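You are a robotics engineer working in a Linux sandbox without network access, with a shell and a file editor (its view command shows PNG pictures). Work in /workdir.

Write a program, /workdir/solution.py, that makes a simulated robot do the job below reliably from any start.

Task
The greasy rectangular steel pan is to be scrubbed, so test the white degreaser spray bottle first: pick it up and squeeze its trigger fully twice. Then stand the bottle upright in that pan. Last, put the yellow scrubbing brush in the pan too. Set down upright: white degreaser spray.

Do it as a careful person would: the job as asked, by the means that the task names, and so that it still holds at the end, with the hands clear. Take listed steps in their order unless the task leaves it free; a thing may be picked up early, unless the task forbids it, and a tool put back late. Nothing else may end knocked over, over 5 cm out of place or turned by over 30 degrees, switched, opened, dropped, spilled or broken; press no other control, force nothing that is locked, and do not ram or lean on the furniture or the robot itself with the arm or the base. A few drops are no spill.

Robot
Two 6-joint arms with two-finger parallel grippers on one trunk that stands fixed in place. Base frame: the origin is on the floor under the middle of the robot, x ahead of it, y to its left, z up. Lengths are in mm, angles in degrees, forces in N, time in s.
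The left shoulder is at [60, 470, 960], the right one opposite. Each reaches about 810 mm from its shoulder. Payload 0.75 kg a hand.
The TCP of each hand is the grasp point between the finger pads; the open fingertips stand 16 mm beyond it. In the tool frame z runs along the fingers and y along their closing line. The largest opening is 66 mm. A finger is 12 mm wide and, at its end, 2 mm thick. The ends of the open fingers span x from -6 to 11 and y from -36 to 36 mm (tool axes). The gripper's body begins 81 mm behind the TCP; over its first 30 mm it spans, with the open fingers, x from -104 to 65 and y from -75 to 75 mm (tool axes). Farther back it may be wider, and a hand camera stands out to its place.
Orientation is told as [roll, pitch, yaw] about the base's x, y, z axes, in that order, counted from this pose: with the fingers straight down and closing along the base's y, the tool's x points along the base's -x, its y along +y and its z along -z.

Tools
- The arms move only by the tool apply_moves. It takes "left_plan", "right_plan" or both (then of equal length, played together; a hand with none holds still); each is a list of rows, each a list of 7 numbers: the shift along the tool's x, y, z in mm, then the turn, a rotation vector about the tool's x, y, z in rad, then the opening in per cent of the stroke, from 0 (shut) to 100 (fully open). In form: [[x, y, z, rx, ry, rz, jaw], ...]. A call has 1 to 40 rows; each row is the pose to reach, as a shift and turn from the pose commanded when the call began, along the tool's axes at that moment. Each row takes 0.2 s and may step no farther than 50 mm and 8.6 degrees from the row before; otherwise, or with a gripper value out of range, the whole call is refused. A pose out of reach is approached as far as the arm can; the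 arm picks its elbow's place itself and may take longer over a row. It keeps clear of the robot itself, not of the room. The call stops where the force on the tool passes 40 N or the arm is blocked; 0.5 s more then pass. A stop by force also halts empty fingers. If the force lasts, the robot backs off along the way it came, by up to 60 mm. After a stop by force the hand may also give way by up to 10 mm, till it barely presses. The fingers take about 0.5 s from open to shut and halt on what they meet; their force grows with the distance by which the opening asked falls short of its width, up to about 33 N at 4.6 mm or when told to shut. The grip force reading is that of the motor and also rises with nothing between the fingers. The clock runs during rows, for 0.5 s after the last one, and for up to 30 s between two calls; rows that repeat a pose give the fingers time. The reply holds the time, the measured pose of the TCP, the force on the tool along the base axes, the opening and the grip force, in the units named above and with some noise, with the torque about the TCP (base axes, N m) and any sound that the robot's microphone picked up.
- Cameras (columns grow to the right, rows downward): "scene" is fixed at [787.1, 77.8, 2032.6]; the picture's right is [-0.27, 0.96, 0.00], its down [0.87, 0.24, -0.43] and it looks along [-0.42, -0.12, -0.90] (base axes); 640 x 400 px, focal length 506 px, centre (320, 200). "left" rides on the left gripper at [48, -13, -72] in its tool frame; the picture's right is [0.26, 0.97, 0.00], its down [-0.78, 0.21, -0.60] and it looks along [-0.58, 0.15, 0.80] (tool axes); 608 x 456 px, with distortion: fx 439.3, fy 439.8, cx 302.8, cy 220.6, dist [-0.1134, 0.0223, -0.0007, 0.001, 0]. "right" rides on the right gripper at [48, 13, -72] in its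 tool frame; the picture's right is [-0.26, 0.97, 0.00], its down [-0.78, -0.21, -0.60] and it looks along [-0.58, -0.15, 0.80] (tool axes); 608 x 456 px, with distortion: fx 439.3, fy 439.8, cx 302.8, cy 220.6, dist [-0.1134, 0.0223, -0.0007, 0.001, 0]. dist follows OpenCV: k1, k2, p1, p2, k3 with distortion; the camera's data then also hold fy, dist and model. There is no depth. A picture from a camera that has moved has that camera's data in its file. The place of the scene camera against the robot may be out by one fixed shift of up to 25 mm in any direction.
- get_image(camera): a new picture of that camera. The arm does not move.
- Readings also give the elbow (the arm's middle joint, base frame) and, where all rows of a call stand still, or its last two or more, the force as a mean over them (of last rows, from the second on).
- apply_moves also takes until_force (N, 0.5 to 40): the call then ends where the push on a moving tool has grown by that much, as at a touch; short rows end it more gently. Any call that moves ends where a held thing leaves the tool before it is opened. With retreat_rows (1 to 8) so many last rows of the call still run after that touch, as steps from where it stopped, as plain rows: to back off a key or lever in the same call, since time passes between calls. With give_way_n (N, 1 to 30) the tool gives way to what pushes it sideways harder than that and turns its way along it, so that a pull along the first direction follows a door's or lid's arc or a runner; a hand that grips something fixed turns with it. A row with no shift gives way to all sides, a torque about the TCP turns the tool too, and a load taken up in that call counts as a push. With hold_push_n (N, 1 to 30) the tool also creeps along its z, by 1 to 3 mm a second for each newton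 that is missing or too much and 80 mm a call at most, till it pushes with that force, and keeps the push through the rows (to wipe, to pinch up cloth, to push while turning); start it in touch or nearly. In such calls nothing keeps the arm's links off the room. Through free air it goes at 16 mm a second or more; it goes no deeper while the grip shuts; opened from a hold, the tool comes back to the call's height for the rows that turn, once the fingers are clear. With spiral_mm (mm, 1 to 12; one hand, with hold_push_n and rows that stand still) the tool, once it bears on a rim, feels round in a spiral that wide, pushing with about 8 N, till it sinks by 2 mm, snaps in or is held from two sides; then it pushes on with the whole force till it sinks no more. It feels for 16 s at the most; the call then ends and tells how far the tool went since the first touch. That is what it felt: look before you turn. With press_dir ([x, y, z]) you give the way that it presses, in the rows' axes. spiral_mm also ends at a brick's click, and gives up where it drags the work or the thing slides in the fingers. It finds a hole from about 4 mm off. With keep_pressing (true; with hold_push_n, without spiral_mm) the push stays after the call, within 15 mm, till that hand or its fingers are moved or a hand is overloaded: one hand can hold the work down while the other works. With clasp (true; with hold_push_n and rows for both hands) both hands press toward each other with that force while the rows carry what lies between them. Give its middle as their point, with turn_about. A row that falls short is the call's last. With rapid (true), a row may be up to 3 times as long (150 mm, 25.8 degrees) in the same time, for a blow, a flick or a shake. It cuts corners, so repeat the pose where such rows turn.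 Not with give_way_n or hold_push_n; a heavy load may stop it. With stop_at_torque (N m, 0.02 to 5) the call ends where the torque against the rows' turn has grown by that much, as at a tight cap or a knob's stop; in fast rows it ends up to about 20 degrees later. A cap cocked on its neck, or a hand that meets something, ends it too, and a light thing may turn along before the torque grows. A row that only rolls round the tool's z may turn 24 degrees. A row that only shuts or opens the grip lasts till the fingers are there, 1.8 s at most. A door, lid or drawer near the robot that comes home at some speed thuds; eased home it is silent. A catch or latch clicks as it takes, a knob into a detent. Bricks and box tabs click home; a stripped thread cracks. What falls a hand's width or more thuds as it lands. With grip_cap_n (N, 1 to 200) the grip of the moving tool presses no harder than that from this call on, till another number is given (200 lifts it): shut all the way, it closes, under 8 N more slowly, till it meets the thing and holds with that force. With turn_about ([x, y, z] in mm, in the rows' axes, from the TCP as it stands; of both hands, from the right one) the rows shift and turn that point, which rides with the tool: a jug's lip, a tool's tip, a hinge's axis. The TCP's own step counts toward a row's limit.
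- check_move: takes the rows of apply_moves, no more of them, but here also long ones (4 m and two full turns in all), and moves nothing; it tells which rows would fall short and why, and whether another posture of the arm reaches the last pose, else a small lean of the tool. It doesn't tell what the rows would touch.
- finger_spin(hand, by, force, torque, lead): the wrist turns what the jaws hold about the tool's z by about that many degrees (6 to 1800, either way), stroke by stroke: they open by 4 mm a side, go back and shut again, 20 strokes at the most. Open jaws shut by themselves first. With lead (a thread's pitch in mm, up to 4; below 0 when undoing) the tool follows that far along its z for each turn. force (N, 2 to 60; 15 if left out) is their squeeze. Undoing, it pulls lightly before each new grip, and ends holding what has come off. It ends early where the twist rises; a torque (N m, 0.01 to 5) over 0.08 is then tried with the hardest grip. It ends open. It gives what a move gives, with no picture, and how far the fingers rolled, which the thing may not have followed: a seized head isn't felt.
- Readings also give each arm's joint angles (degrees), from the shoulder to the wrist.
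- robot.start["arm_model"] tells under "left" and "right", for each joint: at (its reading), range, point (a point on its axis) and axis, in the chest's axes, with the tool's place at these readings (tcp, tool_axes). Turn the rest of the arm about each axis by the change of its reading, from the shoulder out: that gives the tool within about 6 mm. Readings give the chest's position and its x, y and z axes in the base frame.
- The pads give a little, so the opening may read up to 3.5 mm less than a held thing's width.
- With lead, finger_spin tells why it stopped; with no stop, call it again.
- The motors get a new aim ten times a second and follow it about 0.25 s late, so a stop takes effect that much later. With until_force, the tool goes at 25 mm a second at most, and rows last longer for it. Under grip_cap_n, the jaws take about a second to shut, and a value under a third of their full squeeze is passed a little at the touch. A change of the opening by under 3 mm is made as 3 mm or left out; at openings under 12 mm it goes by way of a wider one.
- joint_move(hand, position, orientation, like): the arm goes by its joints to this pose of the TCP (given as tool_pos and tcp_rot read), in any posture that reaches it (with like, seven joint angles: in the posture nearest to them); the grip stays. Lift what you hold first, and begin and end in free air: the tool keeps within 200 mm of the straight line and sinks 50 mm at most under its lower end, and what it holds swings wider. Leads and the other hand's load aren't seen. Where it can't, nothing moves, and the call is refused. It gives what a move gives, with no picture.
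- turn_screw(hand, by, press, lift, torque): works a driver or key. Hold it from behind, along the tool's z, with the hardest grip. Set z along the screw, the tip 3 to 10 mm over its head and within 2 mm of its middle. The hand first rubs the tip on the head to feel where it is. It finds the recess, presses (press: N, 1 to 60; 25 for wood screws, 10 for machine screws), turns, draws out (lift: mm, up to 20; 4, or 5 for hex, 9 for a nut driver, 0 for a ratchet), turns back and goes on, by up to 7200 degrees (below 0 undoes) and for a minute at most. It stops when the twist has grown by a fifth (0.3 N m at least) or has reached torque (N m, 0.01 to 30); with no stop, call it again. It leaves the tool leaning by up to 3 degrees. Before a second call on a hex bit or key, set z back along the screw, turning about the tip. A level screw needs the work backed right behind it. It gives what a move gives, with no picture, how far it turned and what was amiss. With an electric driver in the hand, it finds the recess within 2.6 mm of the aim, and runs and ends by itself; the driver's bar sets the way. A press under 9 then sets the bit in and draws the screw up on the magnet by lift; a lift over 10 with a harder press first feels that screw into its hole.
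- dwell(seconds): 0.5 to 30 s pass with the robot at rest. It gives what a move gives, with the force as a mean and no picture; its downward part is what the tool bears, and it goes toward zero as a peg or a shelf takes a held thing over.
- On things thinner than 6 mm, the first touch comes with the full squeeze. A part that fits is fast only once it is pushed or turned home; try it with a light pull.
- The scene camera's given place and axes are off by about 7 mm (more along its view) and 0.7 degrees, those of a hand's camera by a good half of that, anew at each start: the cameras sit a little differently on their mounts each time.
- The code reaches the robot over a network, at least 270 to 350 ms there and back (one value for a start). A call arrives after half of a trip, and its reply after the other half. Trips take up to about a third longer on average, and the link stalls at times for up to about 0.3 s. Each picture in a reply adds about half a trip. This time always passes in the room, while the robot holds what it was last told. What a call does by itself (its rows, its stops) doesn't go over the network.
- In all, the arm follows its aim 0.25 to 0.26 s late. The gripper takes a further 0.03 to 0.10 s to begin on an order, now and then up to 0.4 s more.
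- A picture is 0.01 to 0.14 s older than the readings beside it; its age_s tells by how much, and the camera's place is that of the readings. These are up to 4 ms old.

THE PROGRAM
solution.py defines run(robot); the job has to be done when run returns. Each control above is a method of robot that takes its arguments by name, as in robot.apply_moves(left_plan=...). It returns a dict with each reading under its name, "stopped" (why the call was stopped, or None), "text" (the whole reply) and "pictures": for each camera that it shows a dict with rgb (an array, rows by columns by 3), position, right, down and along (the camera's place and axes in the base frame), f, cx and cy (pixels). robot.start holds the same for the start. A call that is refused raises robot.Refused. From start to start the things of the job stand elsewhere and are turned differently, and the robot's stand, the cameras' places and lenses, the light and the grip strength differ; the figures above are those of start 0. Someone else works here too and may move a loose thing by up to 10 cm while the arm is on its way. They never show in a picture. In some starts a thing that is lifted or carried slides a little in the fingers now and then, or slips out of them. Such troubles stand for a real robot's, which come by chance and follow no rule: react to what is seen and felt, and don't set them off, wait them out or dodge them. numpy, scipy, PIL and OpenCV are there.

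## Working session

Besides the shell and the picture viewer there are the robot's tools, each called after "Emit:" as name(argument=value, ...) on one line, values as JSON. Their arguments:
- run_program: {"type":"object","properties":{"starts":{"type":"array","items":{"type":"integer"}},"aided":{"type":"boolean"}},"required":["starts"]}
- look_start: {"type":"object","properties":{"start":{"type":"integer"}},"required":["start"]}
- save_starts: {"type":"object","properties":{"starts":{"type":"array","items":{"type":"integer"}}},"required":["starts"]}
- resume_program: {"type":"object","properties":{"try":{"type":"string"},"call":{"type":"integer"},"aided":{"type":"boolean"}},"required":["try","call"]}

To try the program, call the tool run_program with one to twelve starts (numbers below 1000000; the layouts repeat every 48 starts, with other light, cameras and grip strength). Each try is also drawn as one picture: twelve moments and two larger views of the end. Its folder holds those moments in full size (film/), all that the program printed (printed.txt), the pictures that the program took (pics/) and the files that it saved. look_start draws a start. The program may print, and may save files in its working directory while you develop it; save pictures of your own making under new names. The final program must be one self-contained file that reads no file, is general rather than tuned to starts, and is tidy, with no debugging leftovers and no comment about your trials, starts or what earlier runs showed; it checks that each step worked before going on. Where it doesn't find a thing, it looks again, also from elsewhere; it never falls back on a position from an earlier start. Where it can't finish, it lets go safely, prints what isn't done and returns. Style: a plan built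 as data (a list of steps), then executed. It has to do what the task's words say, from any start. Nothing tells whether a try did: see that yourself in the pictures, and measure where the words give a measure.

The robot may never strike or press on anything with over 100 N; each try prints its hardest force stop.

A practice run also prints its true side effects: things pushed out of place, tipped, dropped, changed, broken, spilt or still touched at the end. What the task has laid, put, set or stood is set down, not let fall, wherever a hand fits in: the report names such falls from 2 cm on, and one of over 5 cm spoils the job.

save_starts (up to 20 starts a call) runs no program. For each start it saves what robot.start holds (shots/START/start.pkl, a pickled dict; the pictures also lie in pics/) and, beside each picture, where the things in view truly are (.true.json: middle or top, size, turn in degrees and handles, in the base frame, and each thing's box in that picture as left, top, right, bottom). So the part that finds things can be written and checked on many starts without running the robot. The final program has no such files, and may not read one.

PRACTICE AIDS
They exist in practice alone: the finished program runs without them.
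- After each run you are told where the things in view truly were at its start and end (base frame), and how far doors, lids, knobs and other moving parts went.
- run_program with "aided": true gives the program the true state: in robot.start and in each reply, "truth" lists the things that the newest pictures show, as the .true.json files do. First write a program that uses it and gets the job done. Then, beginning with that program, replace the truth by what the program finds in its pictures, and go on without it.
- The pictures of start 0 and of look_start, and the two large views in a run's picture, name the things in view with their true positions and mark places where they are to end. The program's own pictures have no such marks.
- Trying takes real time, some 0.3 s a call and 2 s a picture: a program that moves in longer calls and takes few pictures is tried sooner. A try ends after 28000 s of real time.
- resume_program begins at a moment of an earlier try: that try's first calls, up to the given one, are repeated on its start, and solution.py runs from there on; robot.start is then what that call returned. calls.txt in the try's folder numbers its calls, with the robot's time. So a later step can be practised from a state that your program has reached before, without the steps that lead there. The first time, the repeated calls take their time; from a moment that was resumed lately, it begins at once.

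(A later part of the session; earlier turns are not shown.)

```bash
cd /workdir/dev/src; cat i_skills.py
```

```text
# ---------------------------------------------------------------- skills

HELD_WIDTH = {"bottle": (27.0, 42.0), "brush": (19.0, 33.0)}
HEAD_WIDTH = 23.5               # fingers that are shut farther than this on the bottle have only its head
EASE_OFF = {"bottle": 0.0, "brush": 4.0}       # the hand aims this much higher, so as not to press when it opens
MOST_SLIDE = 14.0               # a bottle that has slid farther leaves no room for the other hand
MOST_EARLY = 45.0               # a load that stops higher than this above its place has met something
DOUBTFUL = 20.0                 # a thing found so far off may have been moved while the hand was hiding it
FAR_OUT = 582.0                 # a place for the bottle is chosen anew if it turns out to stretch the arm beyond this
LOOKOUTS = [np.array([waist, -25.0, elbow, 0, 120, 0]) for waist, elbow in ((45, 64), (20, 78), (60, 88))]


def upright(pose, about):
    """The pose without its tilt, turned about a point of the thing."""
    return turned(pose, righting(pose[:3, 2]), apply(pose, about))


def check_unmoved(name, pose, before):
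    if pose is None or np.linalg.norm(offset(name, pose, before)) > MOVED:
        raise Setback(f"the {name} has been moved")


def pulled_fully(width, angle, aslant):
    """Judges a pull by the width of collar and trigger together, and by the trigger's angle in a picture.

    The collar alone is under 37 mm wide; the two measure less in fingers that stand aslant to them."""
    most = {TRIGGER_STOP: 53.7, None: 52.2}.get(angle, 51.3 - 0.3 * max(aslant, 0))
    return 37 < width < most and (angle is None or angle > 14)


class Skills:
    def __init__(self, rig, room):
        self.rig, self.room = rig, room

    # -- getting about

    def route(self, arm, goal):
        """The legs of a way to a posture, or None."""
        if goal is None:
            return None
        fields = [(Obstacles(self.room.solids(arm.hand)), 1.0), (Obstacles([(TRUNK_SOLID, np.eye(4))]), 1.0),
                  (Obstacles(self.room.unseen(arm.hand)), 0.5)]
        return free_route(arm.hand, arm.posture, goal, fields, arm.cloud, arm.held)

    def way_down(self, arm, pose):
        """The tool's poses from above a place for the held thing down to it."""
        goal = pose @ arm.grip
        if not self.room.over_pan(pose[:3, 3] - self.room.bias(arm.hand), PAN_BOTTOM):
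            return [in_reach(arm.hand, arm.held, shifted(goal, LIFT * UP), 6), in_reach(arm.hand, arm.held, goal)]
        above = over_rim(arm.hand, arm.held, goal)
        return [short_of(arm.hand, above) if arm.held == "bottle" else above, above, in_reach(arm.hand, arm.held, goal)]

    def can_carry(self, arm, pose):
        return self.route(arm, easiest_posture(arm.hand, pose @ arm.grip)) is not None

    def can_put(self, arm, pose):
        first, *further = self.way_down(arm, pose)
        legs = self.route(arm, easiest_posture(arm.hand, first))
        path = legs and arm.path_through(further, legs[-1][-1])
        return path is not None and distance(forward(arm.hand, path[-1])[0], further[-1]) < 12

    def legs_to(self, arm, goal):
        legs = self.route(arm, goal)
        if legs is None:
            raise Setback(f"the {arm.hand} arm finds no free way")
        return legs

    def withdraw(self, arm):
        """Opens an empty hand and takes it back out the way it went in; low down, the fingers open only narrowly."""
        way = [pose for pose in arm.way_out
               if distance(pose, arm.way_out[-1]) < distance(arm.pose, arm.way_out[-1]) + 12]
        arm.way_out = way[1:]       # what is left to try if this is stopped
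        if arm.jaw < 100:
            arm.set_jaw(NARROW_OPENING if arm.pose[2, 3] < COUNTER + OVER_RIM else FULL_OPENING, 3)
        # Where a joint's limit bars the way, the hand goes it a little turned, or else as far as it can.
        ways = ([turned(pose, spin("z", turn), pose[:3, 3]) for pose in way[:count]]
                for count in range(len(way), 0, -1) for turn in (0, -6, 6, -12, 12))
        if path := next(filter(None, map(arm.path_through, ways)), None):
            arm.follow(path, 12)
        arm.way_out = []
        if arm.jaw < 100:
            arm.set_jaw(FULL_OPENING)

    def travel(self, arm, goal):
        """Takes an empty hand to a posture."""
        self.withdraw(arm)
        if goal is None or np.abs(goal - arm.posture).max() > 3:
            for leg in self.legs_to(arm, goal):
                arm.swing(leg[-1])

    def park(self):
        """Takes the empty hands out to the sides, the one that is farther out first."""
        empty = [arm for arm in self.rig.arms.values() if not arm.held]
        for arm in empty:
            self.withdraw(arm)
        for arm in sorted(empty, key=lambda a: -SIDE[a.hand] * a.pose[1, 3]):
            self.travel(arm, PARKED)

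    def search_about(self):
        """Looks from several sides with the empty hands' cameras until no thing is missing."""
        for arm in self.rig.arms.values():
            for posture in LOOKOUTS:
                if self.room.missing() and not arm.held:
                    self.travel(arm, posture)
                    self.room.look_out(arm)
            self.park()

    @staticmethod
    def measure_slide(arm):
        """Notes how the bottle has slid in the fingers, down or toward the palm; its head lines up with them."""
        if arm.opening < HEAD_WIDTH:
            bearing = heading(arm.fresh[:3, 2])
            arm.grip = standing(0, 0, HEAD - WAIST, 180 * round(bearing / 180) - bearing) @ arm.fresh
            return
        view = arm.look(past_fingers=False)
        slide = bottle_slide(view, arm.pose @ inverse(arm.fresh))
        if slide is not None and distance(shifted(arm.fresh, -slide), arm.grip) > 5:
            arm.grip = shifted(arm.fresh, -slide)

    @staticmethod
    def measure_pivot(arm):
        """Notes how the brush has turned in the fingers; gives whether it has."""
        pose = pivoted_brush(arm.look(), arm.pose, arm.grip)
        if pose is not None:
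            arm.grip = inverse(pose) @ arm.pose
        return pose is not None

    def keep_height(self, arm):
        """Looks how the load sits in the fingers, and lifts it by as much as it has sunk."""
        grip, height = arm.grip, arm.load_height
        (self.measure_slide if arm.held == "bottle" else self.measure_pivot)(arm)
        if arm.load_height < height - 3:
            arm.move(shifted(arm.pose, (height - arm.load_height) * UP), pace=10)
        if angle_between(grip, arm.grip) > 10:
            raise Setback(f"the {arm.held} has turned in the fingers")

    def carry(self, arm, goal):
        """Takes a laden hand to a pose."""
        arm.goal, arm.way_out = goal, []
        for leg in self.legs_to(arm, easiest_posture(arm.hand, goal)):
            arm.follow(leg, 18)
        arm.settle(goal, 4, 12)
        self.keep_height(arm)

    # -- coming close to a thing

    def sight_again(self, arm, name, expected, slack, all_round=False):
        """The thing's pose by the hand's camera; it looks a second time, more widely, before giving up."""
        for more in (0, 12):
            pose = self.room.sight(arm, name, expected, slack + more, all_round)
            if pose is not None:
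                return pose
        raise Setback(f"the {arm.hand} hand's camera doesn't see the {name}")

    def face(self, arm, name, stage, all_round=False):
        """Finds a thing from about a stage of the way to it, lines up on it and looks again; gives its pose."""
        expected = self.room.pose(name, arm.hand)
        rough = shifted(expected, offset(name, self.sight_again(arm, name, expected, 60), expected))
        if (path := arm.path_through([rough @ stage])) is not None:
            arm.follow(path, 20)
        pose = self.sight_again(arm, name, rough, 20, all_round)
        check_unmoved(name, pose, rough)
        return pose

    def close_in(self, arm, name, first, stages):
        """From the first stage on to the last, each time by a new look at the thing; gives its pose."""
        pose = first
        if distance(arm.pose, pose @ stages[0]) > 8:
            arm.move(pose @ stages[0], pace=8)
            pose = self.sight_again(arm, name, pose, 10)
        for k, stage in enumerate(stages[1:], 1):
            check_unmoved(name, pose, first)
            arm.way_out = [pose @ earlier for earlier in stages[k - 1::-1]]
            arm.move(pose @ stage, pace=max(5.0, 14.0 - 3 * k))
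            pose = self.sight_again(arm, name, pose, 10)
        check_unmoved(name, pose, first)
        return pose

    # -- taking and setting down

    def come_up_to(self, arm, name, stage):
        """Brings an empty hand to the first stage before a standing thing; gives its pose by that hand's camera."""
        room, planned = self.room, self.room.poses[name]
        self.travel(arm, easiest_posture(arm.hand, room.pose(name, arm.hand) @ stage))
        room.survey()
        check_unmoved(name, room.poses.get(name), planned)
        pose, facing = self.face(arm, name, stage, all_round=True), arm.posture
        if np.linalg.norm(offset(name, pose, room.pose(name, arm.hand))) > DOUBTFUL:
            if name not in room.survey():
                self.travel(arm, PARKED)
                room.survey()
            check_unmoved(name, room.poses.get(name), planned)
        room.note_bias(arm.hand, name, pose)
        self.travel(arm, facing)
        if abs(wrap(yaw_of(pose) - yaw_of(planned))) > 36:
            room.poses[name] = standing(*room.poses[name][:3, 3], yaw_of(pose))
            raise Setback(f"the {name} is turned otherwise than it seemed")
        return pose

    def pick(self, arm, name, grip):
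        room, stages = self.room, APPROACH[name](grip)
        arm.goal = room.pose(name, arm.hand) @ grip
        pose = self.come_up_to(arm, name, stages[0])
        if name == "brush" and Planner(room, arm.hand).around(name).gap(HAND_CLOUD, pose @ grip) < 14:
            arm.set_jaw(NARROW_OPENING)
        pose = self.close_in(arm, name, pose, stages)
        if distance(arm.pose, pose @ grip) > 3:
            arm.move(pose @ grip, pace=5)
        room.note_bias(arm.hand, name, pose)
        arm.set_jaw(HELD_WIDTH[name][1], 1)
        arm.set_jaw(0, 3)
        if not HELD_WIDTH[name][0] < arm.opening < HELD_WIDTH[name][1]:
            raise Setback(f"the fingers missed the {name}")
        arm.grip = arm.fresh = inverse(upright(pose, grip[:3, 3])) @ arm.pose
        arm.held, arm.way_out = name, [shifted(arm.way_out[-1], 30 * UP)]
        high = room.in_pan(name) or name == "brush"
        del room.poses[name]
        self.keep_height(arm)
        arm.settle(over_rim(arm.hand, name, arm.pose) if high else shifted(arm.pose, LIFT * UP), 8, 10)
        self.keep_height(arm)

    def touch_down(self, arm, goal):
        """Lowers the load toward a pose of the tool until it sinks no more; gives how high above it that is."""
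        top, stalls = arm.pose, 0
        height = top[2, 3] - goal[2, 3]
        while stalls < 2:
            above = arm.pose[2, 3] - goal[2, 3]
            if above < -35:
                raise Setback(f"the {arm.held} meets no ground")
            step = 6.0 if stalls or above < 36 else min(22.0, above - 24)
            aim = blend(goal, top, max(above - step, 0) / height)
            arm.move(shifted(aim, min(above - step, 0) * UP), pace=8)
            stalls = stalls + 1 if above - (arm.pose[2, 3] - goal[2, 3]) < 0.35 * step else 0
        return arm.pose[2, 3] - goal[2, 3]

    def set_down(self, arm, pose, most_early=MOST_EARLY):
        """From above a pose of the thing: lowers it till it stands, lets go and draws back; gives whether it could."""
        room, name, top, grip = self.room, arm.held, arm.pose, arm.grip
        early = self.touch_down(arm, in_reach(arm.hand, name, pose @ grip))
        if early > 15 and name == "bottle":
            self.measure_slide(arm)
            early -= (arm.grip - grip)[2, 3]
        if early > most_early or early > 15 and name == "brush" and self.measure_pivot(arm):
            arm.settle(top, 8, 10)
            return False
        rest, by_neck = arm.load_pose, arm.opening > HEAD_WIDTH
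        level = pose[2, 3] - room.bias(arm.hand)[2]
        room.poses[name] = standing(*(rest[:2, 3] - room.bias(arm.hand)[:2]), level, yaw_of(rest))
        arm.held, arm.goal, arm.way_out = None, None, [top] if name == "brush" else []
        arm.move(shifted(arm.pose, EASE_OFF[name] * UP))
        arm.set_jaw(HELD_WIDTH[name][1], 2)
        if name == "bottle":
            slide = arm.grip[2, 3] + early - WAIST
            if slide > MOST_SLIDE and by_neck:      # a finger may stand behind the trigger
                arm.move(shifted(arm.pose, -slide * UP), pace=8)
            arm.way_out = waist_approach(arm.pose)[-2::-1]
        self.withdraw(arm)
        return True

    def free_spot(self, arm):
        """The handiest pose on the counter for a held thing, or None."""
        options = Planner(self.room, arm.hand).counter_options(arm)
        return next((pose for _, pose in options if self.can_put(arm, pose)), None)

    def put_aside(self, arm, pose, most_early=MOST_EARLY):
        """Sets the held thing down at a pose on the counter; with none, where a turn of the waist finds most room."""
        if pose is None:
            planner = Planner(self.room, arm.hand)
            arm.follow(joint_path(arm.posture, planner.roomiest_swing(arm)), 18)
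            pose = planner.spot_below(arm.load_pose)
        else:
            self.carry(arm, self.way_down(arm, pose)[0])
        if np.hypot(*(arm.load_pose - pose)[:2, 3]) > 2 * MOVED:
            raise Setback(f"the {arm.held} did not get to its place on the counter")
        if not self.set_down(arm, pose, most_early):
            raise Setback(f"the {arm.held} met something on its way down")

    def turned_to_reach(self, arm, pose):
        """A pose of the bottle, turned about its axis where that spares the shoulder from drawing back."""
        planner = Planner(self.room, arm.hand)

        def cost(turn):
            other = pose @ standing(0, 0, 0, turn)
            hover = over_rim(arm.hand, "bottle", other @ arm.grip)
            path = arm.path_through([hover])
            miss = distance(forward(arm.hand, path[-1])[0], hover) if path else np.inf
            return over(miss, 3, 4) + abs(turn) / 8 + min(planner.putting("bottle", other, arm.grip), 50)

        return pose @ standing(0, 0, 0, min(sorted(range(-40, 41, 8), key=abs), key=cost))

    def line_up(self, arm, inside):
        """Brings the held thing over a pose in the pan's frame, by the scene camera; gives the pose that it is over."""
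        room, name = self.room, arm.held
        for _ in range(3):
            room.check_over_pan(arm)
            pose = room.pose("pan", arm.hand) @ inside
            if name == "bottle":
                pose = self.turned_to_reach(arm, standing(*pose[:3, 3], yaw_of(arm.load_pose)))
            hover = over_rim(arm.hand, name, pose @ arm.grip)
            off = distance(arm.pose, hover)
            if off > 2.5 * MOVED:
                raise Setback("the pan is not where it was")
            if name == "bottle" and stretch(arm.hand, hover) > max(FAR_OUT, stretch(arm.hand, arm.goal) + 16):
                raise Setback("the bottle's place in the pan is farther out than it seemed")
            if off > 3:
                arm.settle(hover, 3, 10)
            if off < 10:
                break
        if distance(arm.pose, hover) > 16:
            raise Setback(f"the {name} did not get over its place in the pan")
        self.keep_height(arm)
        return pose

    def put_in_pan(self, arm, pose):
        """Sets the held thing down in the pan; a bottle that meets the rim is tried again nearer the middle."""
        inside = inverse(self.room.pose("pan", arm.hand)) @ pose
        self.carry(arm, self.way_down(arm, pose)[0])
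        for _ in range(3 if arm.held == "bottle" else 1):
            if self.set_down(arm, self.line_up(arm, inside)):
                return
            inside[:2, 3] -= np.clip(inside[:2, 3], -22, 22)
        raise Setback(f"the {arm.held} met something on its way down into the pan")

    # -- the trigger

    def reach_for_trigger(self, arm, side):
        """Brings an empty hand up to the trigger of the bottle in the other hand; gives the bottle's pose."""
        stages = trigger_approach(side)[:-1]
        self.travel(arm, easiest_posture(arm.hand, self.room.pose("bottle", arm.hand) @ stages[0]))
        pose = self.face(arm, "bottle", stages[0])
        self.room.note_bias(arm.hand, "bottle", pose)
        return self.close_in(arm, "bottle", pose, stages)

    def pull_trigger(self, arm, side, pose, lower):
        """Pinches trigger and collar, from the hand's last stage; gives whether the trigger has reached its stop.

        The shut fingers turn back a little, so that their friction draws a stiff trigger home."""
        *stages, seat = [shifted(stage, -lower * UP) for stage in (*trigger_approach(side), trigger_seat(side))]
        pose = self.close_in(arm, "bottle", pose, stages[-2:])
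        arm.way_out = [pose @ stage for stage in stages[::-1]]
        arm.move(pose @ seat, pace=5)
        arm.set_jaw(0, 5)
        if (path := arm.path_through([arm.pose @ inverse(trigger_seat(side)) @ trigger_seat(side, 7)])) is not None:
            arm.follow(path, 5)
        angle, turn = trigger_pull(arm.look(), pose, side)
        way_out = [pose @ standing(0, 0, 0, turn) @ stage for stage in stages[::-1]]
        if arm.path_through(way_out[:3]) is not None:
            arm.way_out = way_out
        return pulled_fully(arm.opening, angle, side * turn)

    def release_trigger(self, arm, pose):
        """Lets the trigger spring back and takes the hand back to its last stage; gives the bottle's new pose."""
        arm.set_jaw(FULL_OPENING, 3)
        arm.move(*arm.way_out[:2], pace=5)
        arm.way_out = arm.way_out[2:]
        pose, holder = self.sight_again(arm, "bottle", pose, 10), self.rig.other(arm)
        turn = yaw_of(inverse(self.room.pose("bottle", arm.hand)) @ pose)
        if abs(turn) > 10:      # the bottle has turned in the holding fingers
            holder.grip, holder.fresh = (standing(0, 0, 0, -turn) @ grip for grip in (holder.grip, holder.fresh))
        return pose
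```

```bash
cd /workdir/dev/src; cat f_robot.py g_room.py
```

```text
# ---------------------------------------------------------------- robot

# A soft joint hangs below its aim by SAG times the weight on it, and trails the aim in the sense
# of its last motion by STICK plus STICK_BY_WEIGHT times that weight. Moves aim ahead by as much.
MASSES = np.array([0.3, 0.5, 0.5])      # at the elbow, the wrist and the tool, kg
LOAD = {None: 0.0, "brush": 0.05, "bottle": 0.45}
SAG = np.array([0, 2.5, 1.1, 3.0, 3.0, 0])
STICK = np.array([0.12, 0.35, 0.4, 0.2, 0.25, 0.2])
STICK_BY_WEIGHT = np.array([0, 1.2, 0.2, 0, 0, 0])
EMPTY_OPENING = 12.0
SWING = np.array([32, 25, 32, 60, 50, 60])      # the most that each joint turns in one joint_move


class Arm:
    def __init__(self, rig, hand):
        self.rig, self.hand = rig, hand
        self.jaw = 100.0
        self.held, self.grip = None, None       # what it holds, and the tool's pose in that thing's frame
        self.fresh = None                       # the grip before the thing could slide
        self.way_out = []                       # the poses that take the hand back out from a thing
        self.goal, self.shunned = None, []      # the pose that it last set out for, and those that ended badly
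        self.sense = np.zeros(6)                # how each joint moved last, -1 to 1
        self.lead = self.lag(self.posture)      # how far the joints' aims are ahead of them
        self.mount = None                       # the camera's pose in the tool's frame

    def reading(self, name):
        return self.rig.readings[f"{self.hand}_{name}"]

    @property
    def pose(self):
        turn = Rotation.from_euler("xyz", self.reading("tcp_rot"), degrees=True).as_matrix()
        return pose_of(self.reading("tool_pos"), turn @ FINGERS_DOWN)

    @property
    def posture(self):
        joints = np.delete(self.reading("joint angles"), 2)
        exact = nearest_posture(self.hand, self.pose, joints)
        return exact if exact is not None and np.abs(exact - joints).max() < 3 else joints

    @property
    def lean(self):
        return int(np.ceil(self.posture[1]))

    @property
    def opening(self):
        return self.reading("opening")

    @property
    def load_pose(self):
        return self.pose @ inverse(self.grip)

    @property
    def load_height(self):
        return apply(self.load_pose, CLOUD[self.held])[:, 2].min()

    @property
    def cloud(self):
        """Points of the hand and of what it holds, in the tool's frame."""
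        if self.held is None:
            return HAND_CLOUD
        return np.concatenate([HAND_CLOUD, apply(inverse(self.grip), CLOUD[self.held])])

    def lag(self, posture):
        def energy(joints):
            tool, elbow, wrist = forward(self.hand, joints)
            return (MASSES @ (elbow[2], wrist[2], tool[2, 3]) + LOAD[self.held] * tool[2, 3]) / 1000

        level = energy(posture)
        weight = np.array([energy(posture + nudge) - level for nudge in np.degrees(1e-3) * np.eye(6)]) / 1e-3
        return SAG * weight + self.sense * (STICK + STICK_BY_WEIGHT * np.abs(weight))

    def aim_for(self, posture, coming_from):
        """The pose to command so that the arm comes to rest in this posture."""
        self.sense = np.clip(self.sense + (posture - coming_from) / 0.15, -1, 1)
        if self.held == "bottle" and posture[1] < coming_from[1] + 1e-3 and overload(self.hand, posture) > 0:
            self.sense[1] = 0
        self.lead = self.lag(posture)
        return forward(self.hand, posture + self.lead)[0]

    def follow(self, path, pace):
        """Plays a path of postures smoothly, at up to `pace` mm a row."""
        path = np.array(path)
        places = np.array([forward(self.hand, posture)[0][:3, 3] for posture in path])
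        effort = np.maximum(np.linalg.norm(np.diff(places, axis=0), axis=1) / pace,
                            np.abs(np.diff(path, axis=0)).max(1) / min(0.4 * pace, 5))
        effort = np.concatenate([[0], np.cumsum(effort + 1e-6)])
        share = np.linspace(0, 1, int(1.3 * effort[-1]) + 3)
        marks = effort[-1] * (share - 0.3 * np.sin(2 * np.pi * share) / (2 * np.pi))
        steps = np.stack([np.interp(marks, effort, joint) for joint in path.T], axis=1)
        aims = [forward(self.hand, steps[0] + self.lead)[0]]
        early = path[0] - (path[min(2, len(path) - 1)] - path[0])
        for posture, before in zip(steps, [early, *steps]):
            aim, last = self.aim_for(posture, before), aims[-1]
            parts = int(max(distance(last, aim) / 30, angle_between(last, aim) / 7.5)) + 1
            aims += [blend(last, aim, (k + 1) / parts) for k in range(parts)]
        aims.append(aims[-1])
        for first in range(0, len(aims) - 1, 40):
            moves = [inverse(aims[first]) @ aim for aim in aims[first + 1:first + 41]]
            rows = [[*move[:3, 3].tolist(), *turn_vector(move[:3, :3]).tolist(), self.jaw] for move in moves]
            if "out of reach" in self.rig.call("apply_moves", **{f"{self.hand}_plan": rows})["text"]:
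                if distance(self.pose, forward(self.hand, path[-1])[0]) < 12:
                    return
                self.sense = np.zeros(6)
                self.lead = self.lag(self.posture)
                raise Setback(f"the {self.hand} arm fell short of its way")

    def path_through(self, goals, start=None):
        """The postures that take the tool straight from pose to pose, or None."""
        path = [self.posture if start is None else start]
        for goal in goals:
            leg = line_path(self.hand, path[-1], goal)
            if leg and self.held == "bottle":
                leg = eased(self.hand, leg)
            if leg is None:
                return None
            path += leg[1:]
        return path

    def move(self, *goals, pace=20.0):
        """Takes the tool straight from pose to pose; gives the pose where it is to come to rest."""
        path = self.path_through(goals)
        if path is None:
            raise Setback(f"a pose is out of the {self.hand} arm's reach")
        self.follow(path, pace)
        return forward(self.hand, path[-1])[0]

    def settle(self, goal, within, pace=20.0):
        """Moves to a pose, and again while the joints' friction leaves the tool too far from it."""
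        for _ in range(3):
            if distance(self.move(goal, pace=pace), self.pose) <= within:
                break

    def swing(self, goal):
        """Goes by the joints to a posture, in steps too short for the robot to choose another way."""
        start = self.posture
        for posture in np.linspace(start, goal, int((np.abs(goal - start) / SWING).max()) + 2)[1:]:
            sense, lead = self.sense, self.lead
            aim = self.aim_for(posture, self.posture)
            with warnings.catch_warnings(action="ignore"):
                angles = Rotation.from_matrix(aim[:3, :3] @ FINGERS_DOWN).as_euler("xyz", degrees=True)
            try:
                self.rig.call("joint_move", hand=self.hand, position=aim[:3, 3].tolist(),
                              orientation=angles.tolist(), like=np.insert(posture, 2, 0).tolist())
            except Refusal:
                self.sense, self.lead = sense, lead
                self.follow(joint_path(self.posture, posture), 20)

    def set_jaw(self, opening, rows=2):
        """Opens or shuts the fingers (opening in mm) and gives the reply."""
        self.jaw = float(np.clip(100 * opening / FULL_OPENING, 0, 100))
        return self.rig.call("apply_moves", **{f"{self.hand}_plan": [[0, 0, 0, 0, 0, 0, self.jaw]] * rows})

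    def calibrate(self, picture):
        """Finds how the camera really sits from where the open fingers show in its picture."""
        view = View(picture, inverse(self.pose) @ View.camera_of(picture))
        axes = view.camera[:3, :3]
        _, pose, shift = view.search(FINGERS, [pose_of(d * axes[:, 2]) for d in range(-12, 13, 4)], 40, 2)[0]
        guess = shifted(pose, axes[:, :2] @ shift * 100 / view.f)
        fingers = view.fit(FINGERS, guess, np.array([8, 8, 8, 0.3, 0.3, 0.3]), (12, 8, 8, 5, 3, 3))
        self.mount = inverse(fingers.pose) @ view.camera
        return fingers.score

    def look(self, past_fingers=True):
        view = View(self.rig.picture(self.hand), self.pose @ self.mount)
        if past_fingers:
            view.hide(finger_parts(self.opening), self.pose, 8)
        return view


class Rig:
    """The robot with its newest readings."""

    def __init__(self, robot):
        self.robot, self.readings = robot, dict(robot.start)
        self.arms = {hand: Arm(self, hand) for hand in SIDE}

    def call(self, name, **arguments):
        try:
            reply = getattr(self.robot, name)(**arguments)
        except self.robot.Refused as refusal:
            raise Refusal(f"a move was refused: {refusal}") from None
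        self.readings.update(reply)
        for hand, arm in self.arms.items():
            if reply.get("stopped") and (f"{hand}_plan" in arguments or arguments.get("hand") == hand):
                arm.lead = np.zeros(6)      # a stop sets the aim back to where the arm is
        for arm in self.arms.values():
            if arm.held and arm.opening < EMPTY_OPENING:
                lost, arm.held = arm.held, None
                raise Setback(f"the {lost} slipped out of the {arm.hand} hand")
        if reply.get("stopped"):
            raise Setback(f"a move was stopped: {reply['stopped']}")
        return reply

    def picture(self, camera):
        return self.call("get_image", camera=camera)["pictures"][camera]

    def other(self, arm):
        return self.arms[OTHER[arm.hand]]

    def holding(self, name):
        return next((arm for arm in self.arms.values() if arm.held == name), None)


# ---------------------------------------------------------------- what is where

FINDERS = {"pan": find_pan, "bottle": find_bottle, "brush": find_brush}
GOOD_SCORE = 0.5
MOVED = 25.0        # a thing seen this far from where it was has been moved
LEVEL_ERROR = 34.0  # a hand's readings put the counter no farther than this from its height
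COUNTER_SOLID = [((150, -1000, COUNTER - 200), (1200, 1000, COUNTER), 0)]


def offset(name, pose, other):
    """How far a thing's middle in one pose lies from that in another."""
    return apply(pose, LOOK[name].middle) - apply(other, LOOK[name].middle)


class Room:
    """The things' poses in the scene camera's frame, and how each hand's readings are off against it."""

    def __init__(self, rig):
        self.rig, self.poses = rig, {}
        self.camera_error = None
        self.biases = {}
        self.seen_by_hand = set()       # things that only a hand's camera could find

    def bias(self, hand):
        return self.biases.get(hand, self.biases.get(OTHER[hand], np.zeros(3)))

    def scene_pose(self, name):
        arm = self.rig.holding(name)
        return shifted(arm.load_pose, -self.bias(arm.hand)) if arm else self.poses.get(name)

    def pose(self, name, hand):
        """A thing's pose by one hand's readings."""
        return shifted(self.scene_pose(name), self.bias(hand))

    def over_pan(self, point, half):
        """Whether a point is within a rectangle round the pan's middle."""
        return "pan" in self.poses and (np.abs(apply(inverse(self.poses["pan"]), point)[:2]) < half).all()

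    def in_pan(self, name):
        return name in self.poses and self.over_pan(self.poses[name][:3, 3], PAN_BOTTOM - 15)

    def solids(self, hand, without=()):
        """The counter, the things and the other arm by one hand's readings, as a list of (solid, pose)."""
        arm, other = self.rig.arms[hand], self.rig.arms[OTHER[hand]]
        solids = [(SOLID[name], self.scene_pose(name)) for name in SOLID
                  if name not in without and name != arm.held and self.scene_pose(name) is not None]
        if "counter" not in without:
            solids.append((COUNTER_SOLID, np.eye(4)))
        if "arm" not in without:
            solids += [(solid, shifted(pose, -self.bias(other.hand)))
                       for solid, pose in arm_solids(other.hand, other.posture, other.opening)]
        return [(solid, shifted(pose, self.bias(hand))) for solid, pose in solids]

    def unseen(self, hand):
        """Where other things may stand: tall ones beyond the pan and along the wall, low ones at the back and side."""
        boxes = [((800, -1000, COUNTER), (1200, 1000, 1700), 0)]
        if "pan" in self.poses:
            pan = self.poses["pan"]
            (x, y), back = pan[:2, 3], max(apply(pan, rounded_rectangle(PAN_OUTSIDE, 30, 0))[:, 0].max(), 550)
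            boxes += [((back + 130, y - 140, COUNTER), (1200, y + 100, COUNTER + 130), 100),
                      ((max(x + 170, 560), -1000, COUNTER), (1200, 1000, COUNTER + 50), 0),
                      ((420, -1000, COUNTER), (1200, y - 630, COUNTER + 50), 0)]
        return [(boxes, pose_of(self.bias(hand)))]

    def overview(self, picture=None):
        """The scene camera's view, without what the arms hide."""
        picture = picture or self.rig.picture("scene")
        view = View(picture, shifted(View.camera_of(picture), -(self.camera_error or 0.0) * UP))
        for arm in self.rig.arms.values():
            for solid, pose in arm_solids(arm.hand, arm.posture, arm.opening):
                view.hide([corners_of(*box) for box in solid], shifted(pose, -self.bias(arm.hand)),
                          3 if arm.hand in self.biases else 8)
        return view

    def survey(self, view=None):
        """Looks where the things that are not in a hand stand now; gives those that show well."""
        view, shown = view or self.overview(), []
        for name in ("bottle", "brush"):
            if self.rig.holding(name):
                view.hide(LOOK[name].parts, self.scene_pose(name), 4)
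        for name in FINDERS:
            if not self.rig.holding(name):
                shown += [name] * self.locate(view, name)
                if name == "bottle" and name in self.poses:
                    view.hide(BOTTLE.parts, self.poses[name], 2)
        return shown

    def locate(self, view, name):
        """Looks for a thing at its last place and then all over; one that has left that place is forgotten."""
        still = None
        if name in self.poses:
            still = view.fit(LOOK[name], self.poses[name], np.array([6, 6, 3, 0.3, 0.3, 3]), (4, 3, 3))
            if still.score > 0.72 and still.seen > 0.5:
                if still.seen > 0.8:
                    self.note(view, name, still.pose)
                return True
        found = FINDERS[name](view)
        if found and found.score > GOOD_SCORE and found.seen > 0.4 and (not still or found.worth > still.worth + 0.08):
            if name == "pan" and self.camera_error is None and found.score > 0.8 and found.seen > 0.8:
                self.camera_error = found.pose[2, 3] - COUNTER
                view.camera = shifted(view.camera, -self.camera_error * UP)
                found.pose = shifted(found.pose, -self.camera_error * UP)
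            self.note(view, name, found.pose)
            return True
        if still and still.seen > 0.4 and still.score < 0.7 * GOOD_SCORE and name not in self.seen_by_hand:
            del self.poses[name]
        return False

    def note(self, view, name, pose):
        """Takes down a fitted pose, slid along the line of sight until it stands on the counter or in the pan."""
        middle, yaw = apply(pose, LOOK[name].middle), yaw_of(pose)
        level = COUNTER + (PAN_FLOOR if name != "pan" and self.over_pan(middle, PAN_BOTTOM) else 0)
        middle = view.at_height(view.project(middle), level + LOOK[name].middle[2])
        if name in self.poses:      # from afar, a thing's two ends are easily mistaken for each other
            before = self.poses[name]
            if name == "pan":
                yaw += 180 * round((yaw_of(before) - yaw) / 180)
            elif np.hypot(*(middle - before[:3, 3])[:2]) < 40 and abs(wrap(yaw - yaw_of(before))) > 35:
                yaw = yaw_of(before)
        self.poses[name] = standing(middle[0], middle[1], level, yaw)

    def missing(self):
        return [name for name in SOLID if self.scene_pose(name) is None]

    def look_out(self, arm):
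        """Searches with a hand's camera for what the scene camera doesn't show."""
        view = arm.look()
        for name in self.missing():
            found = find_from_afar(view, LOOK[name])
            if found and found.score > 0.68:
                x, y, _ = apply(found.pose, LOOK[name].middle) - self.bias(arm.hand)
                self.poses[name] = standing(x, y, COUNTER, yaw_of(found.pose))
                self.seen_by_hand.add(name)

    def sight(self, arm, name, expected, slack, all_round):
        """A thing's pose by a hand's camera, or None where it is not about where it is expected."""
        view = arm.look()
        found = likely(find_about(view, LOOK[name], expected, slack))
        if all_round or slack > MOVED and not found:
            other = likely(surest(find_near(view, LOOK[name], expected, range(turn - 24, turn + 25, 12), slack)
                                  for turn in range(60, 360, 60)))
            if other and not (found and found.worth > other.worth - 0.03):
                found = other
        if found and (self.rig.holding(name) or abs(found.pose[2, 3] - COUNTER) < LEVEL_ERROR):
            return found.pose
        return None

    def note_bias(self, hand, name, seen):
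        """Takes down how a hand's readings are off, from the pose in which its camera sees a thing."""
        if name not in self.seen_by_hand or self.rig.holding(name):
            self.biases[hand] = offset(name, seen, self.scene_pose(name))

    def check_over_pan(self, arm):
        """Corrects a hand's bias by how what it holds stands to the pan in the scene camera's picture."""
        name, view = arm.held, self.overview()
        expected = self.scene_pose(name)
        poses = [expected @ standing(0, 0, 0, yaw) for yaw in (-14, 0, 14)]
        held = best_of(view.fit(LOOK[name], pose, np.array([15, 15, 3, 3, 3, 5]), (5, 3, 3))
                       for reach in (14, 28) for pose in likeliest(view, LOOK[name], poses, reach, 1, 3))
        self.survey(view)
        if "pan" not in self.poses:
            raise Setback("the pan is no longer seen")
        if held and held.beats(0.62):
            self.biases[arm.hand] = self.bias(arm.hand) + (expected - held.pose)[:3, 3] * (1, 1, 0)
        return held
```

```bash
cd /workdir; ls runs/073_start9351/pics/*.png | sed -n 28,48p; ls runs/073_start9351/film; cat dev/montage.py; cat dev/harness.py
```

```text
runs/073_start9351/pics/096_scene.png
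runs/073_start9351/pics/097_right.png
runs/073_start9351/pics/100_right.png
runs/073_start9351/pics/101_scene.png
runs/073_start9351/pics/103_right.png
runs/073_start9351/pics/126_scene.png
runs/073_start9351/pics/129_scene.png
runs/073_start9351/pics/130_right.png
runs/073_start9351/pics/132_right.png
runs/073_start9351/pics/133_scene.png
runs/073_start9351/pics/135_right.png
runs/073_start9351/pics/137_right.png
runs/073_start9351/pics/147_scene.png
runs/073_start9351/pics/151_scene.png
runs/073_start9351/pics/152_right.png
runs/073_start9351/pics/154_right.png
runs/073_start9351/pics/155_right.png
runs/073_start9351/pics/160_scene.png
runs/073_start9351/pics/164_scene.png
runs/073_start9351/pics/165_right.png
runs/073_start9351/pics/166_right.png
00_0s.png
01_32s.png
02_89s.png
03_147s.png
04_225s.png
05_278s.png
06_351s.png
07_421s.png
08_474s.png
09_507s.png
10_560s.png
11_578s.png
import pickle,numpy as np,cv2,sys,json
def load(i): return pickle.load(open(f'/workdir/shots/{i}/start.pkl','rb'))
for g in range(4):
    ims=[]
    for i in range(g*12,g*12+12):
        s=load(i); im=s['pictures']['scene']['rgb'][:,:,::-1].copy()
        cv2.putText(im,str(i),(5,25),0,0.9,(0,255,0),2); ims.append(im)
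    cv2.imwrite(f'/workdir/dev/m{g}.png',np.vstack([np.hstack(ims[r*3:r*3+3]) for r in range(4)]))
for i in range(48):
    t=json.load(open(f'/workdir/shots/{i}/pics/000_scene.true.json'))['things']
    d={x['name']:x for x in t}
    s=load(i)
    def f(n):
        x=d.get(n)
        return None if x is None else (x['centre'],x.get('yaw'),x.get('size'))
    print(i,f('white degreaser spray'),f('scrubbing brush'),f('steam pan'),[n for n in d if n not in('white degreaser spray','scrubbing brush','steam pan','gastro pan','degreaser trigger','sponge')],s['left_tool_pos'],s['right_tool_pos'])

# ======== dev harness ========
import pickle as _pk, time as _time, traceback as _tb, functools as _ft
np.set_printoptions(suppress=True,precision=1,linewidth=220)
_N={'pan':'steam pan','bottle':'white degreaser spray','brush':'scrubbing brush'}
class _D: truth={}; n=0; calls=0; job=None; trig=None; fresh=set()
def tilt_of(pose): return np.degrees(np.arccos(np.clip(pose[2, 2], -1, 1)))
_print=print
def print(*a):
    with open('log.txt','a') as f: _print(*a,file=f)
    t=' '.join(map(str,a))
    if 'setback' in t or t.startswith(('END','Not done','Traceback')) or 'Error' in t: _print(t[:1500] if 'Error' in t else t[:110])
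def _tp(t):
    if 'degreaser' in t['name']:
        return standing(*t['centre'][:2],t['foot_top_z'][0],t['yaw']+180)@pose_of((-6.5,0,0))
    return standing(*t['centre'][:2],t['foot_top_z'][0],t['yaw'])
def _ts(name):
    t=_D.truth.get(_N[name])
    if not t: return '?'
    P=_tp(t); s=f"true {P[:3,3]} yaw {yaw_of(P):.0f} tilt {t.get('tilt')}"
    if name!='pan' and _N['pan'] in _D.truth:
        L=inverse(_tp(_D.truth[_N['pan']]))@P
        if (abs(L[:2,3])<PAN_OUTSIDE).all(): s+=f" inpan {L[:3,3]}"
    return s
def _take(rep):
    tr=rep.get('truth')
    if tr:
        for t in (tr['things'] if isinstance(tr,dict) else tr): _D.truth[t['name']]=t
def _log(*a): print(f"   [{_D.calls} t{_D.job.rig.readings.get('time_s',0):.0f}]",*a)
_call=Rig.call
def _c(self,name,**k):
    real=self.robot
    class P:
        Refused=real.Refused
        def __getattr__(s,n):
            def f(**kk):
                
                try: rep=getattr(real,n)(**kk)
                except real.Refused as e: _log("REFUSED",n,str(e)[:300],np.round(kk.get('like',0))); raise
                _D.calls+=1; _take(rep)
                with open('calls.pkl','ab') as fh: _pk.dump((_D.calls,n,kk,{a:b for a,b in rep.items() if a not in('pictures','truth','arm_model')},{h:(a.held,a.lead,a.sense) for h,a in self.arms.items()}),fh)
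                extra=[l for l in rep["text"].split("\n") if l.strip() and not l.startswith(("left_","right_","chest","time","left joints","right joints","truth","pictures","taken","stops so far"))]
                if extra: _log("TEXT",n,[e[:160] for e in extra])
                return rep
            return f
    self.robot=P()
    try: return _call(self,name,**k)
    finally: self.robot=real
Rig.call=_c
_pic=Rig.picture
def _p(self,cam):
    p=_pic(self,cam); _D.n+=1; room=_D.job.room
    q=dict(p); q['rgb']=cv2.imencode('.png',np.asarray(p['rgb'],np.uint8))[1]
    _D.rec={"pic":q,"cam":cam,"call":_D.calls,"read":{k:v for k,v in self.readings.items() if k not in("pictures","arm_model")},"truth":dict(_D.truth),
      "mount":{h:a.mount for h,a in self.arms.items()},"held":{h:(a.held,a.grip) for h,a in self.arms.items()},"poses":dict(room.poses),"biases":dict(room.biases),"camera_error":room.camera_error,"fits":[]}
    _D.recname=f"rec{_D.n:02d}_{cam}.pkl"; _save(); return p
def _save(): _pk.dump(_D.rec,open(_D.recname,'wb'))
Rig.picture=_p
_fn=find_near; _D.found=[]
def find_near(view,look,expected,*a,**k):
    s=_fn(view,look,expected,*a,**k); _D.found.append(s); return s
_sg=Room.sight
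def _s(room,arm,name,expected,*a):
    _D.found=[]; p=_sg(room,arm,name,expected,*a); look=LOOK[name]
    _D.rec['fits'].append((name,expected,p,a)); _save()
    s=next((s for s in _D.found if s and s.pose is p),surest(_D.found))
    if s is None: _log(f"#{_D.n} {name} none")
    else:
        L=inverse(s.pose)@arm.pose
        _log(f"#{_D.n} {_D.rec['cam'][0]} {name} sc {s.score:.2f} seen {s.seen:.2f} col {s.colour:.2f} d",apply(s.pose,look.middle)-apply(expected,look.middle),f"dyaw {wrap(yaw_of(s.pose)-yaw_of(expected)):.0f} tilt {tilt_of(s.pose):.1f} tcp",L[:3,3])
    return p
Room.sight=_s
_tpull=trigger_pull
def trigger_pull(view,pose,side):
    _D.found=[]; a=_tpull(view,pose,side); _print('PULL',a[0],round(a[1]),[x.opening for x in _D.job.rig.arms.values()],_D.truth.get('degreaser trigger',{}).get('now')); _log('PULL',a[0],round(a[1]),round(max([s.score for s in _D.found if s]+[0]),2),'widths',[x.opening for x in _D.job.rig.arms.values()],'trigger',_D.truth.get('degreaser trigger',{}).get('now'),_peek('bottle')); return a
def _wrap(cls,name,after,before=None):
    f=getattr(cls,name)
    def g(self,*a,**k):
        if before: before(self,*a,**k)
        r=f(self,*a,**k); after(self,r,*a,**k); return r
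    setattr(cls,name,g)
def _surv(room,r,*a,**k):
    out=[]
    for n in SOLID:
        t=_D.truth.get(_N[n])
        if n in room.poses: out.append(f"{n} {room.poses[n][:3,3].round()} {yaw_of(room.poses[n]):.0f}"+(f" err {(room.poses[n]-_tp(t))[:2,3]}" if t else ""))
        elif not room.rig.holding(n): out.append(n+" MISSING")
    _log(f"#{_D.n} survey",*out)
_wrap(Room,'survey',_surv)
_wrap(Room,'check_over_pan',lambda room,h,arm:_log("over pan",h and f"sc {h.score:.2f} seen {h.seen:.2f}","bias",room.bias(arm.hand),"believed",(inverse(room.poses['pan'])@room.scene_pose(arm.held))[:3,3],_ts(arm.held)))
def _peek(name):
    if AIDED_PEEK and _D.truth: _D.job.rig.picture('scene'); return _ts(name)
    return ''
_wrap(Skills,'pick',lambda sk,r,arm,name,grip:_log("picked",arm.hand,name,"open",arm.opening,"grip",arm.grip[:3,3],"bias",sk.room.bias(arm.hand),_peek(name)),lambda sk,arm,name,grip:_log("pick",arm.hand,name,f"bearing {heading(grip[:3,2]):.0f} dip {-np.degrees(np.arcsin(grip[2,2])):.0f}"))
_wrap(Skills,'touch_down',lambda sk,r,arm,goal:_log(f"touch {r:.1f} xy",(arm.pose-goal)[:2,3],"open",arm.opening,_peek(arm.held)))
_wrap(Skills,'carry',lambda sk,r,arm,goal:_log("carried to",arm.load_pose[:3,3],f"yaw {yaw_of(arm.load_pose):.0f} err {distance(arm.pose,goal):.1f} open",arm.opening,"q",arm.posture.round()))
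def _jaw(arm,r,opening,rows=2):
    if opening==0 and _D.job.rig.other(arm).held=='bottle':
        _log("SHUT",arm.opening,_peek('bottle'),"trigger",_D.truth.get('degreaser trigger',{}).get('now'))
_wrap(Arm,'set_jaw',_jaw)
def _ms(name):
    f=getattr(Skills,name)
    def g(arm):
        G=arm.grip; r=f(arm)
        if arm.grip is not G:
            _log('SLIDE',arm.held,'grip',arm.grip[:3,3],'turn',round(angle_between(G,arm.grip)),'open',arm.opening,_peek(arm.held)); _print('slide',arm.held,round((arm.grip-G)[2,3]),round(angle_between(G,arm.grip)))
        elif arm.held=='brush': _log('brushlook',_D.n)
        return r
    setattr(Skills,name,staticmethod(g))
_ms('measure_slide'); _ms('measure_pivot')
_wrap(Arm,'calibrate',lambda arm,r,p:r<0.7 and print("   calibrate",arm.hand,round(r,2)))
_wrap(Skills,'legs_to',lambda sk,r,arm,*a:len(r)>1 and _log("route",arm.hand,len(r),"legs"))
_rep=reported
@contextmanager
def reported(setbacks=None):
    with _rep(setbacks):
        try: yield
        except Setback: raise
        except Exception: print(_tb.format_exc()[-1200:]); raise
_ji=Job.__init__
def _i(self,robot): _D.job=self; _take(robot.start); _ji(self,robot)
Job.__init__=_i
_run=run
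def run(robot):
    try: _run(robot)
    except Exception: print(_tb.format_exc()[-1500:])
    print("END calls",_D.calls,"pics",_D.n,"t",_D.job.rig.readings.get('time_s'),"cpu",round(_time.process_time()))
AIDED_PEEK=True
```

```bash
cd /workdir; cat > dev/sheet.py <<'E'
import sys,os
from PIL import Image,ImageDraw
ps=sys.argv[2:]; W,H=456,342; n=3
im=Image.new('RGB',(W*n,H*((len(ps)+n-1)//n)))
for i,p in enumerate(ps):
    a=Image.open(p).convert('RGB'); a.thumbnail((W,H)); ImageDraw.Draw(a).text((4,4),os.path.basename(p),fill=(255,0,0)); im.paste(a,((i%n)*W,(i//n)*H))
im.save(sys.argv[1])
E
P=runs/073_start9351/pics; python dev/sheet.py /tmp/a.png $P/096_scene.png $P/097_right.png $P/100_right.png $P/101_scene.png $P/103_right.png $P/126_scene.png $P/129_scene.png $P/130_right.png $P/132_right.png $P/133_scene.png $P/135_right.png $P/137_right.png; ls $P/*.png | wc -l; sed -n 95,125p runs/073_start9351/calls.txt | tr '\n' ';'
```

```text
91
95 229.6 s apply_moves;96 234.1 s apply_moves;97 236.1 s joint_move;98 237.9 s joint_move;99 239.7 s joint_move;100 241.6 s joint_move;101 242.0 s get_image;102 245.1 s joint_move;103 246.6 s joint_move;104 247.0 s get_image;105 247.7 s get_image;106 250.4 s apply_moves;107 250.8 s get_image;108 253.0 s get_image;109 256.2 s apply_moves;110 256.6 s get_image;111 260.2 s apply_moves;112 260.6 s get_image;113 264.1 s apply_moves;114 265.4 s apply_moves;115 266.9 s apply_moves;116 268.4 s apply_moves;117 272.7 s apply_moves;118 274.2 s apply_moves;119 275.8 s joint_move;120 277.5 s joint_move;121 277.9 s get_image;122 281.0 s joint_move;123 282.7 s joint_move;124 284.3 s joint_move;125 284.8 s get_image;
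```

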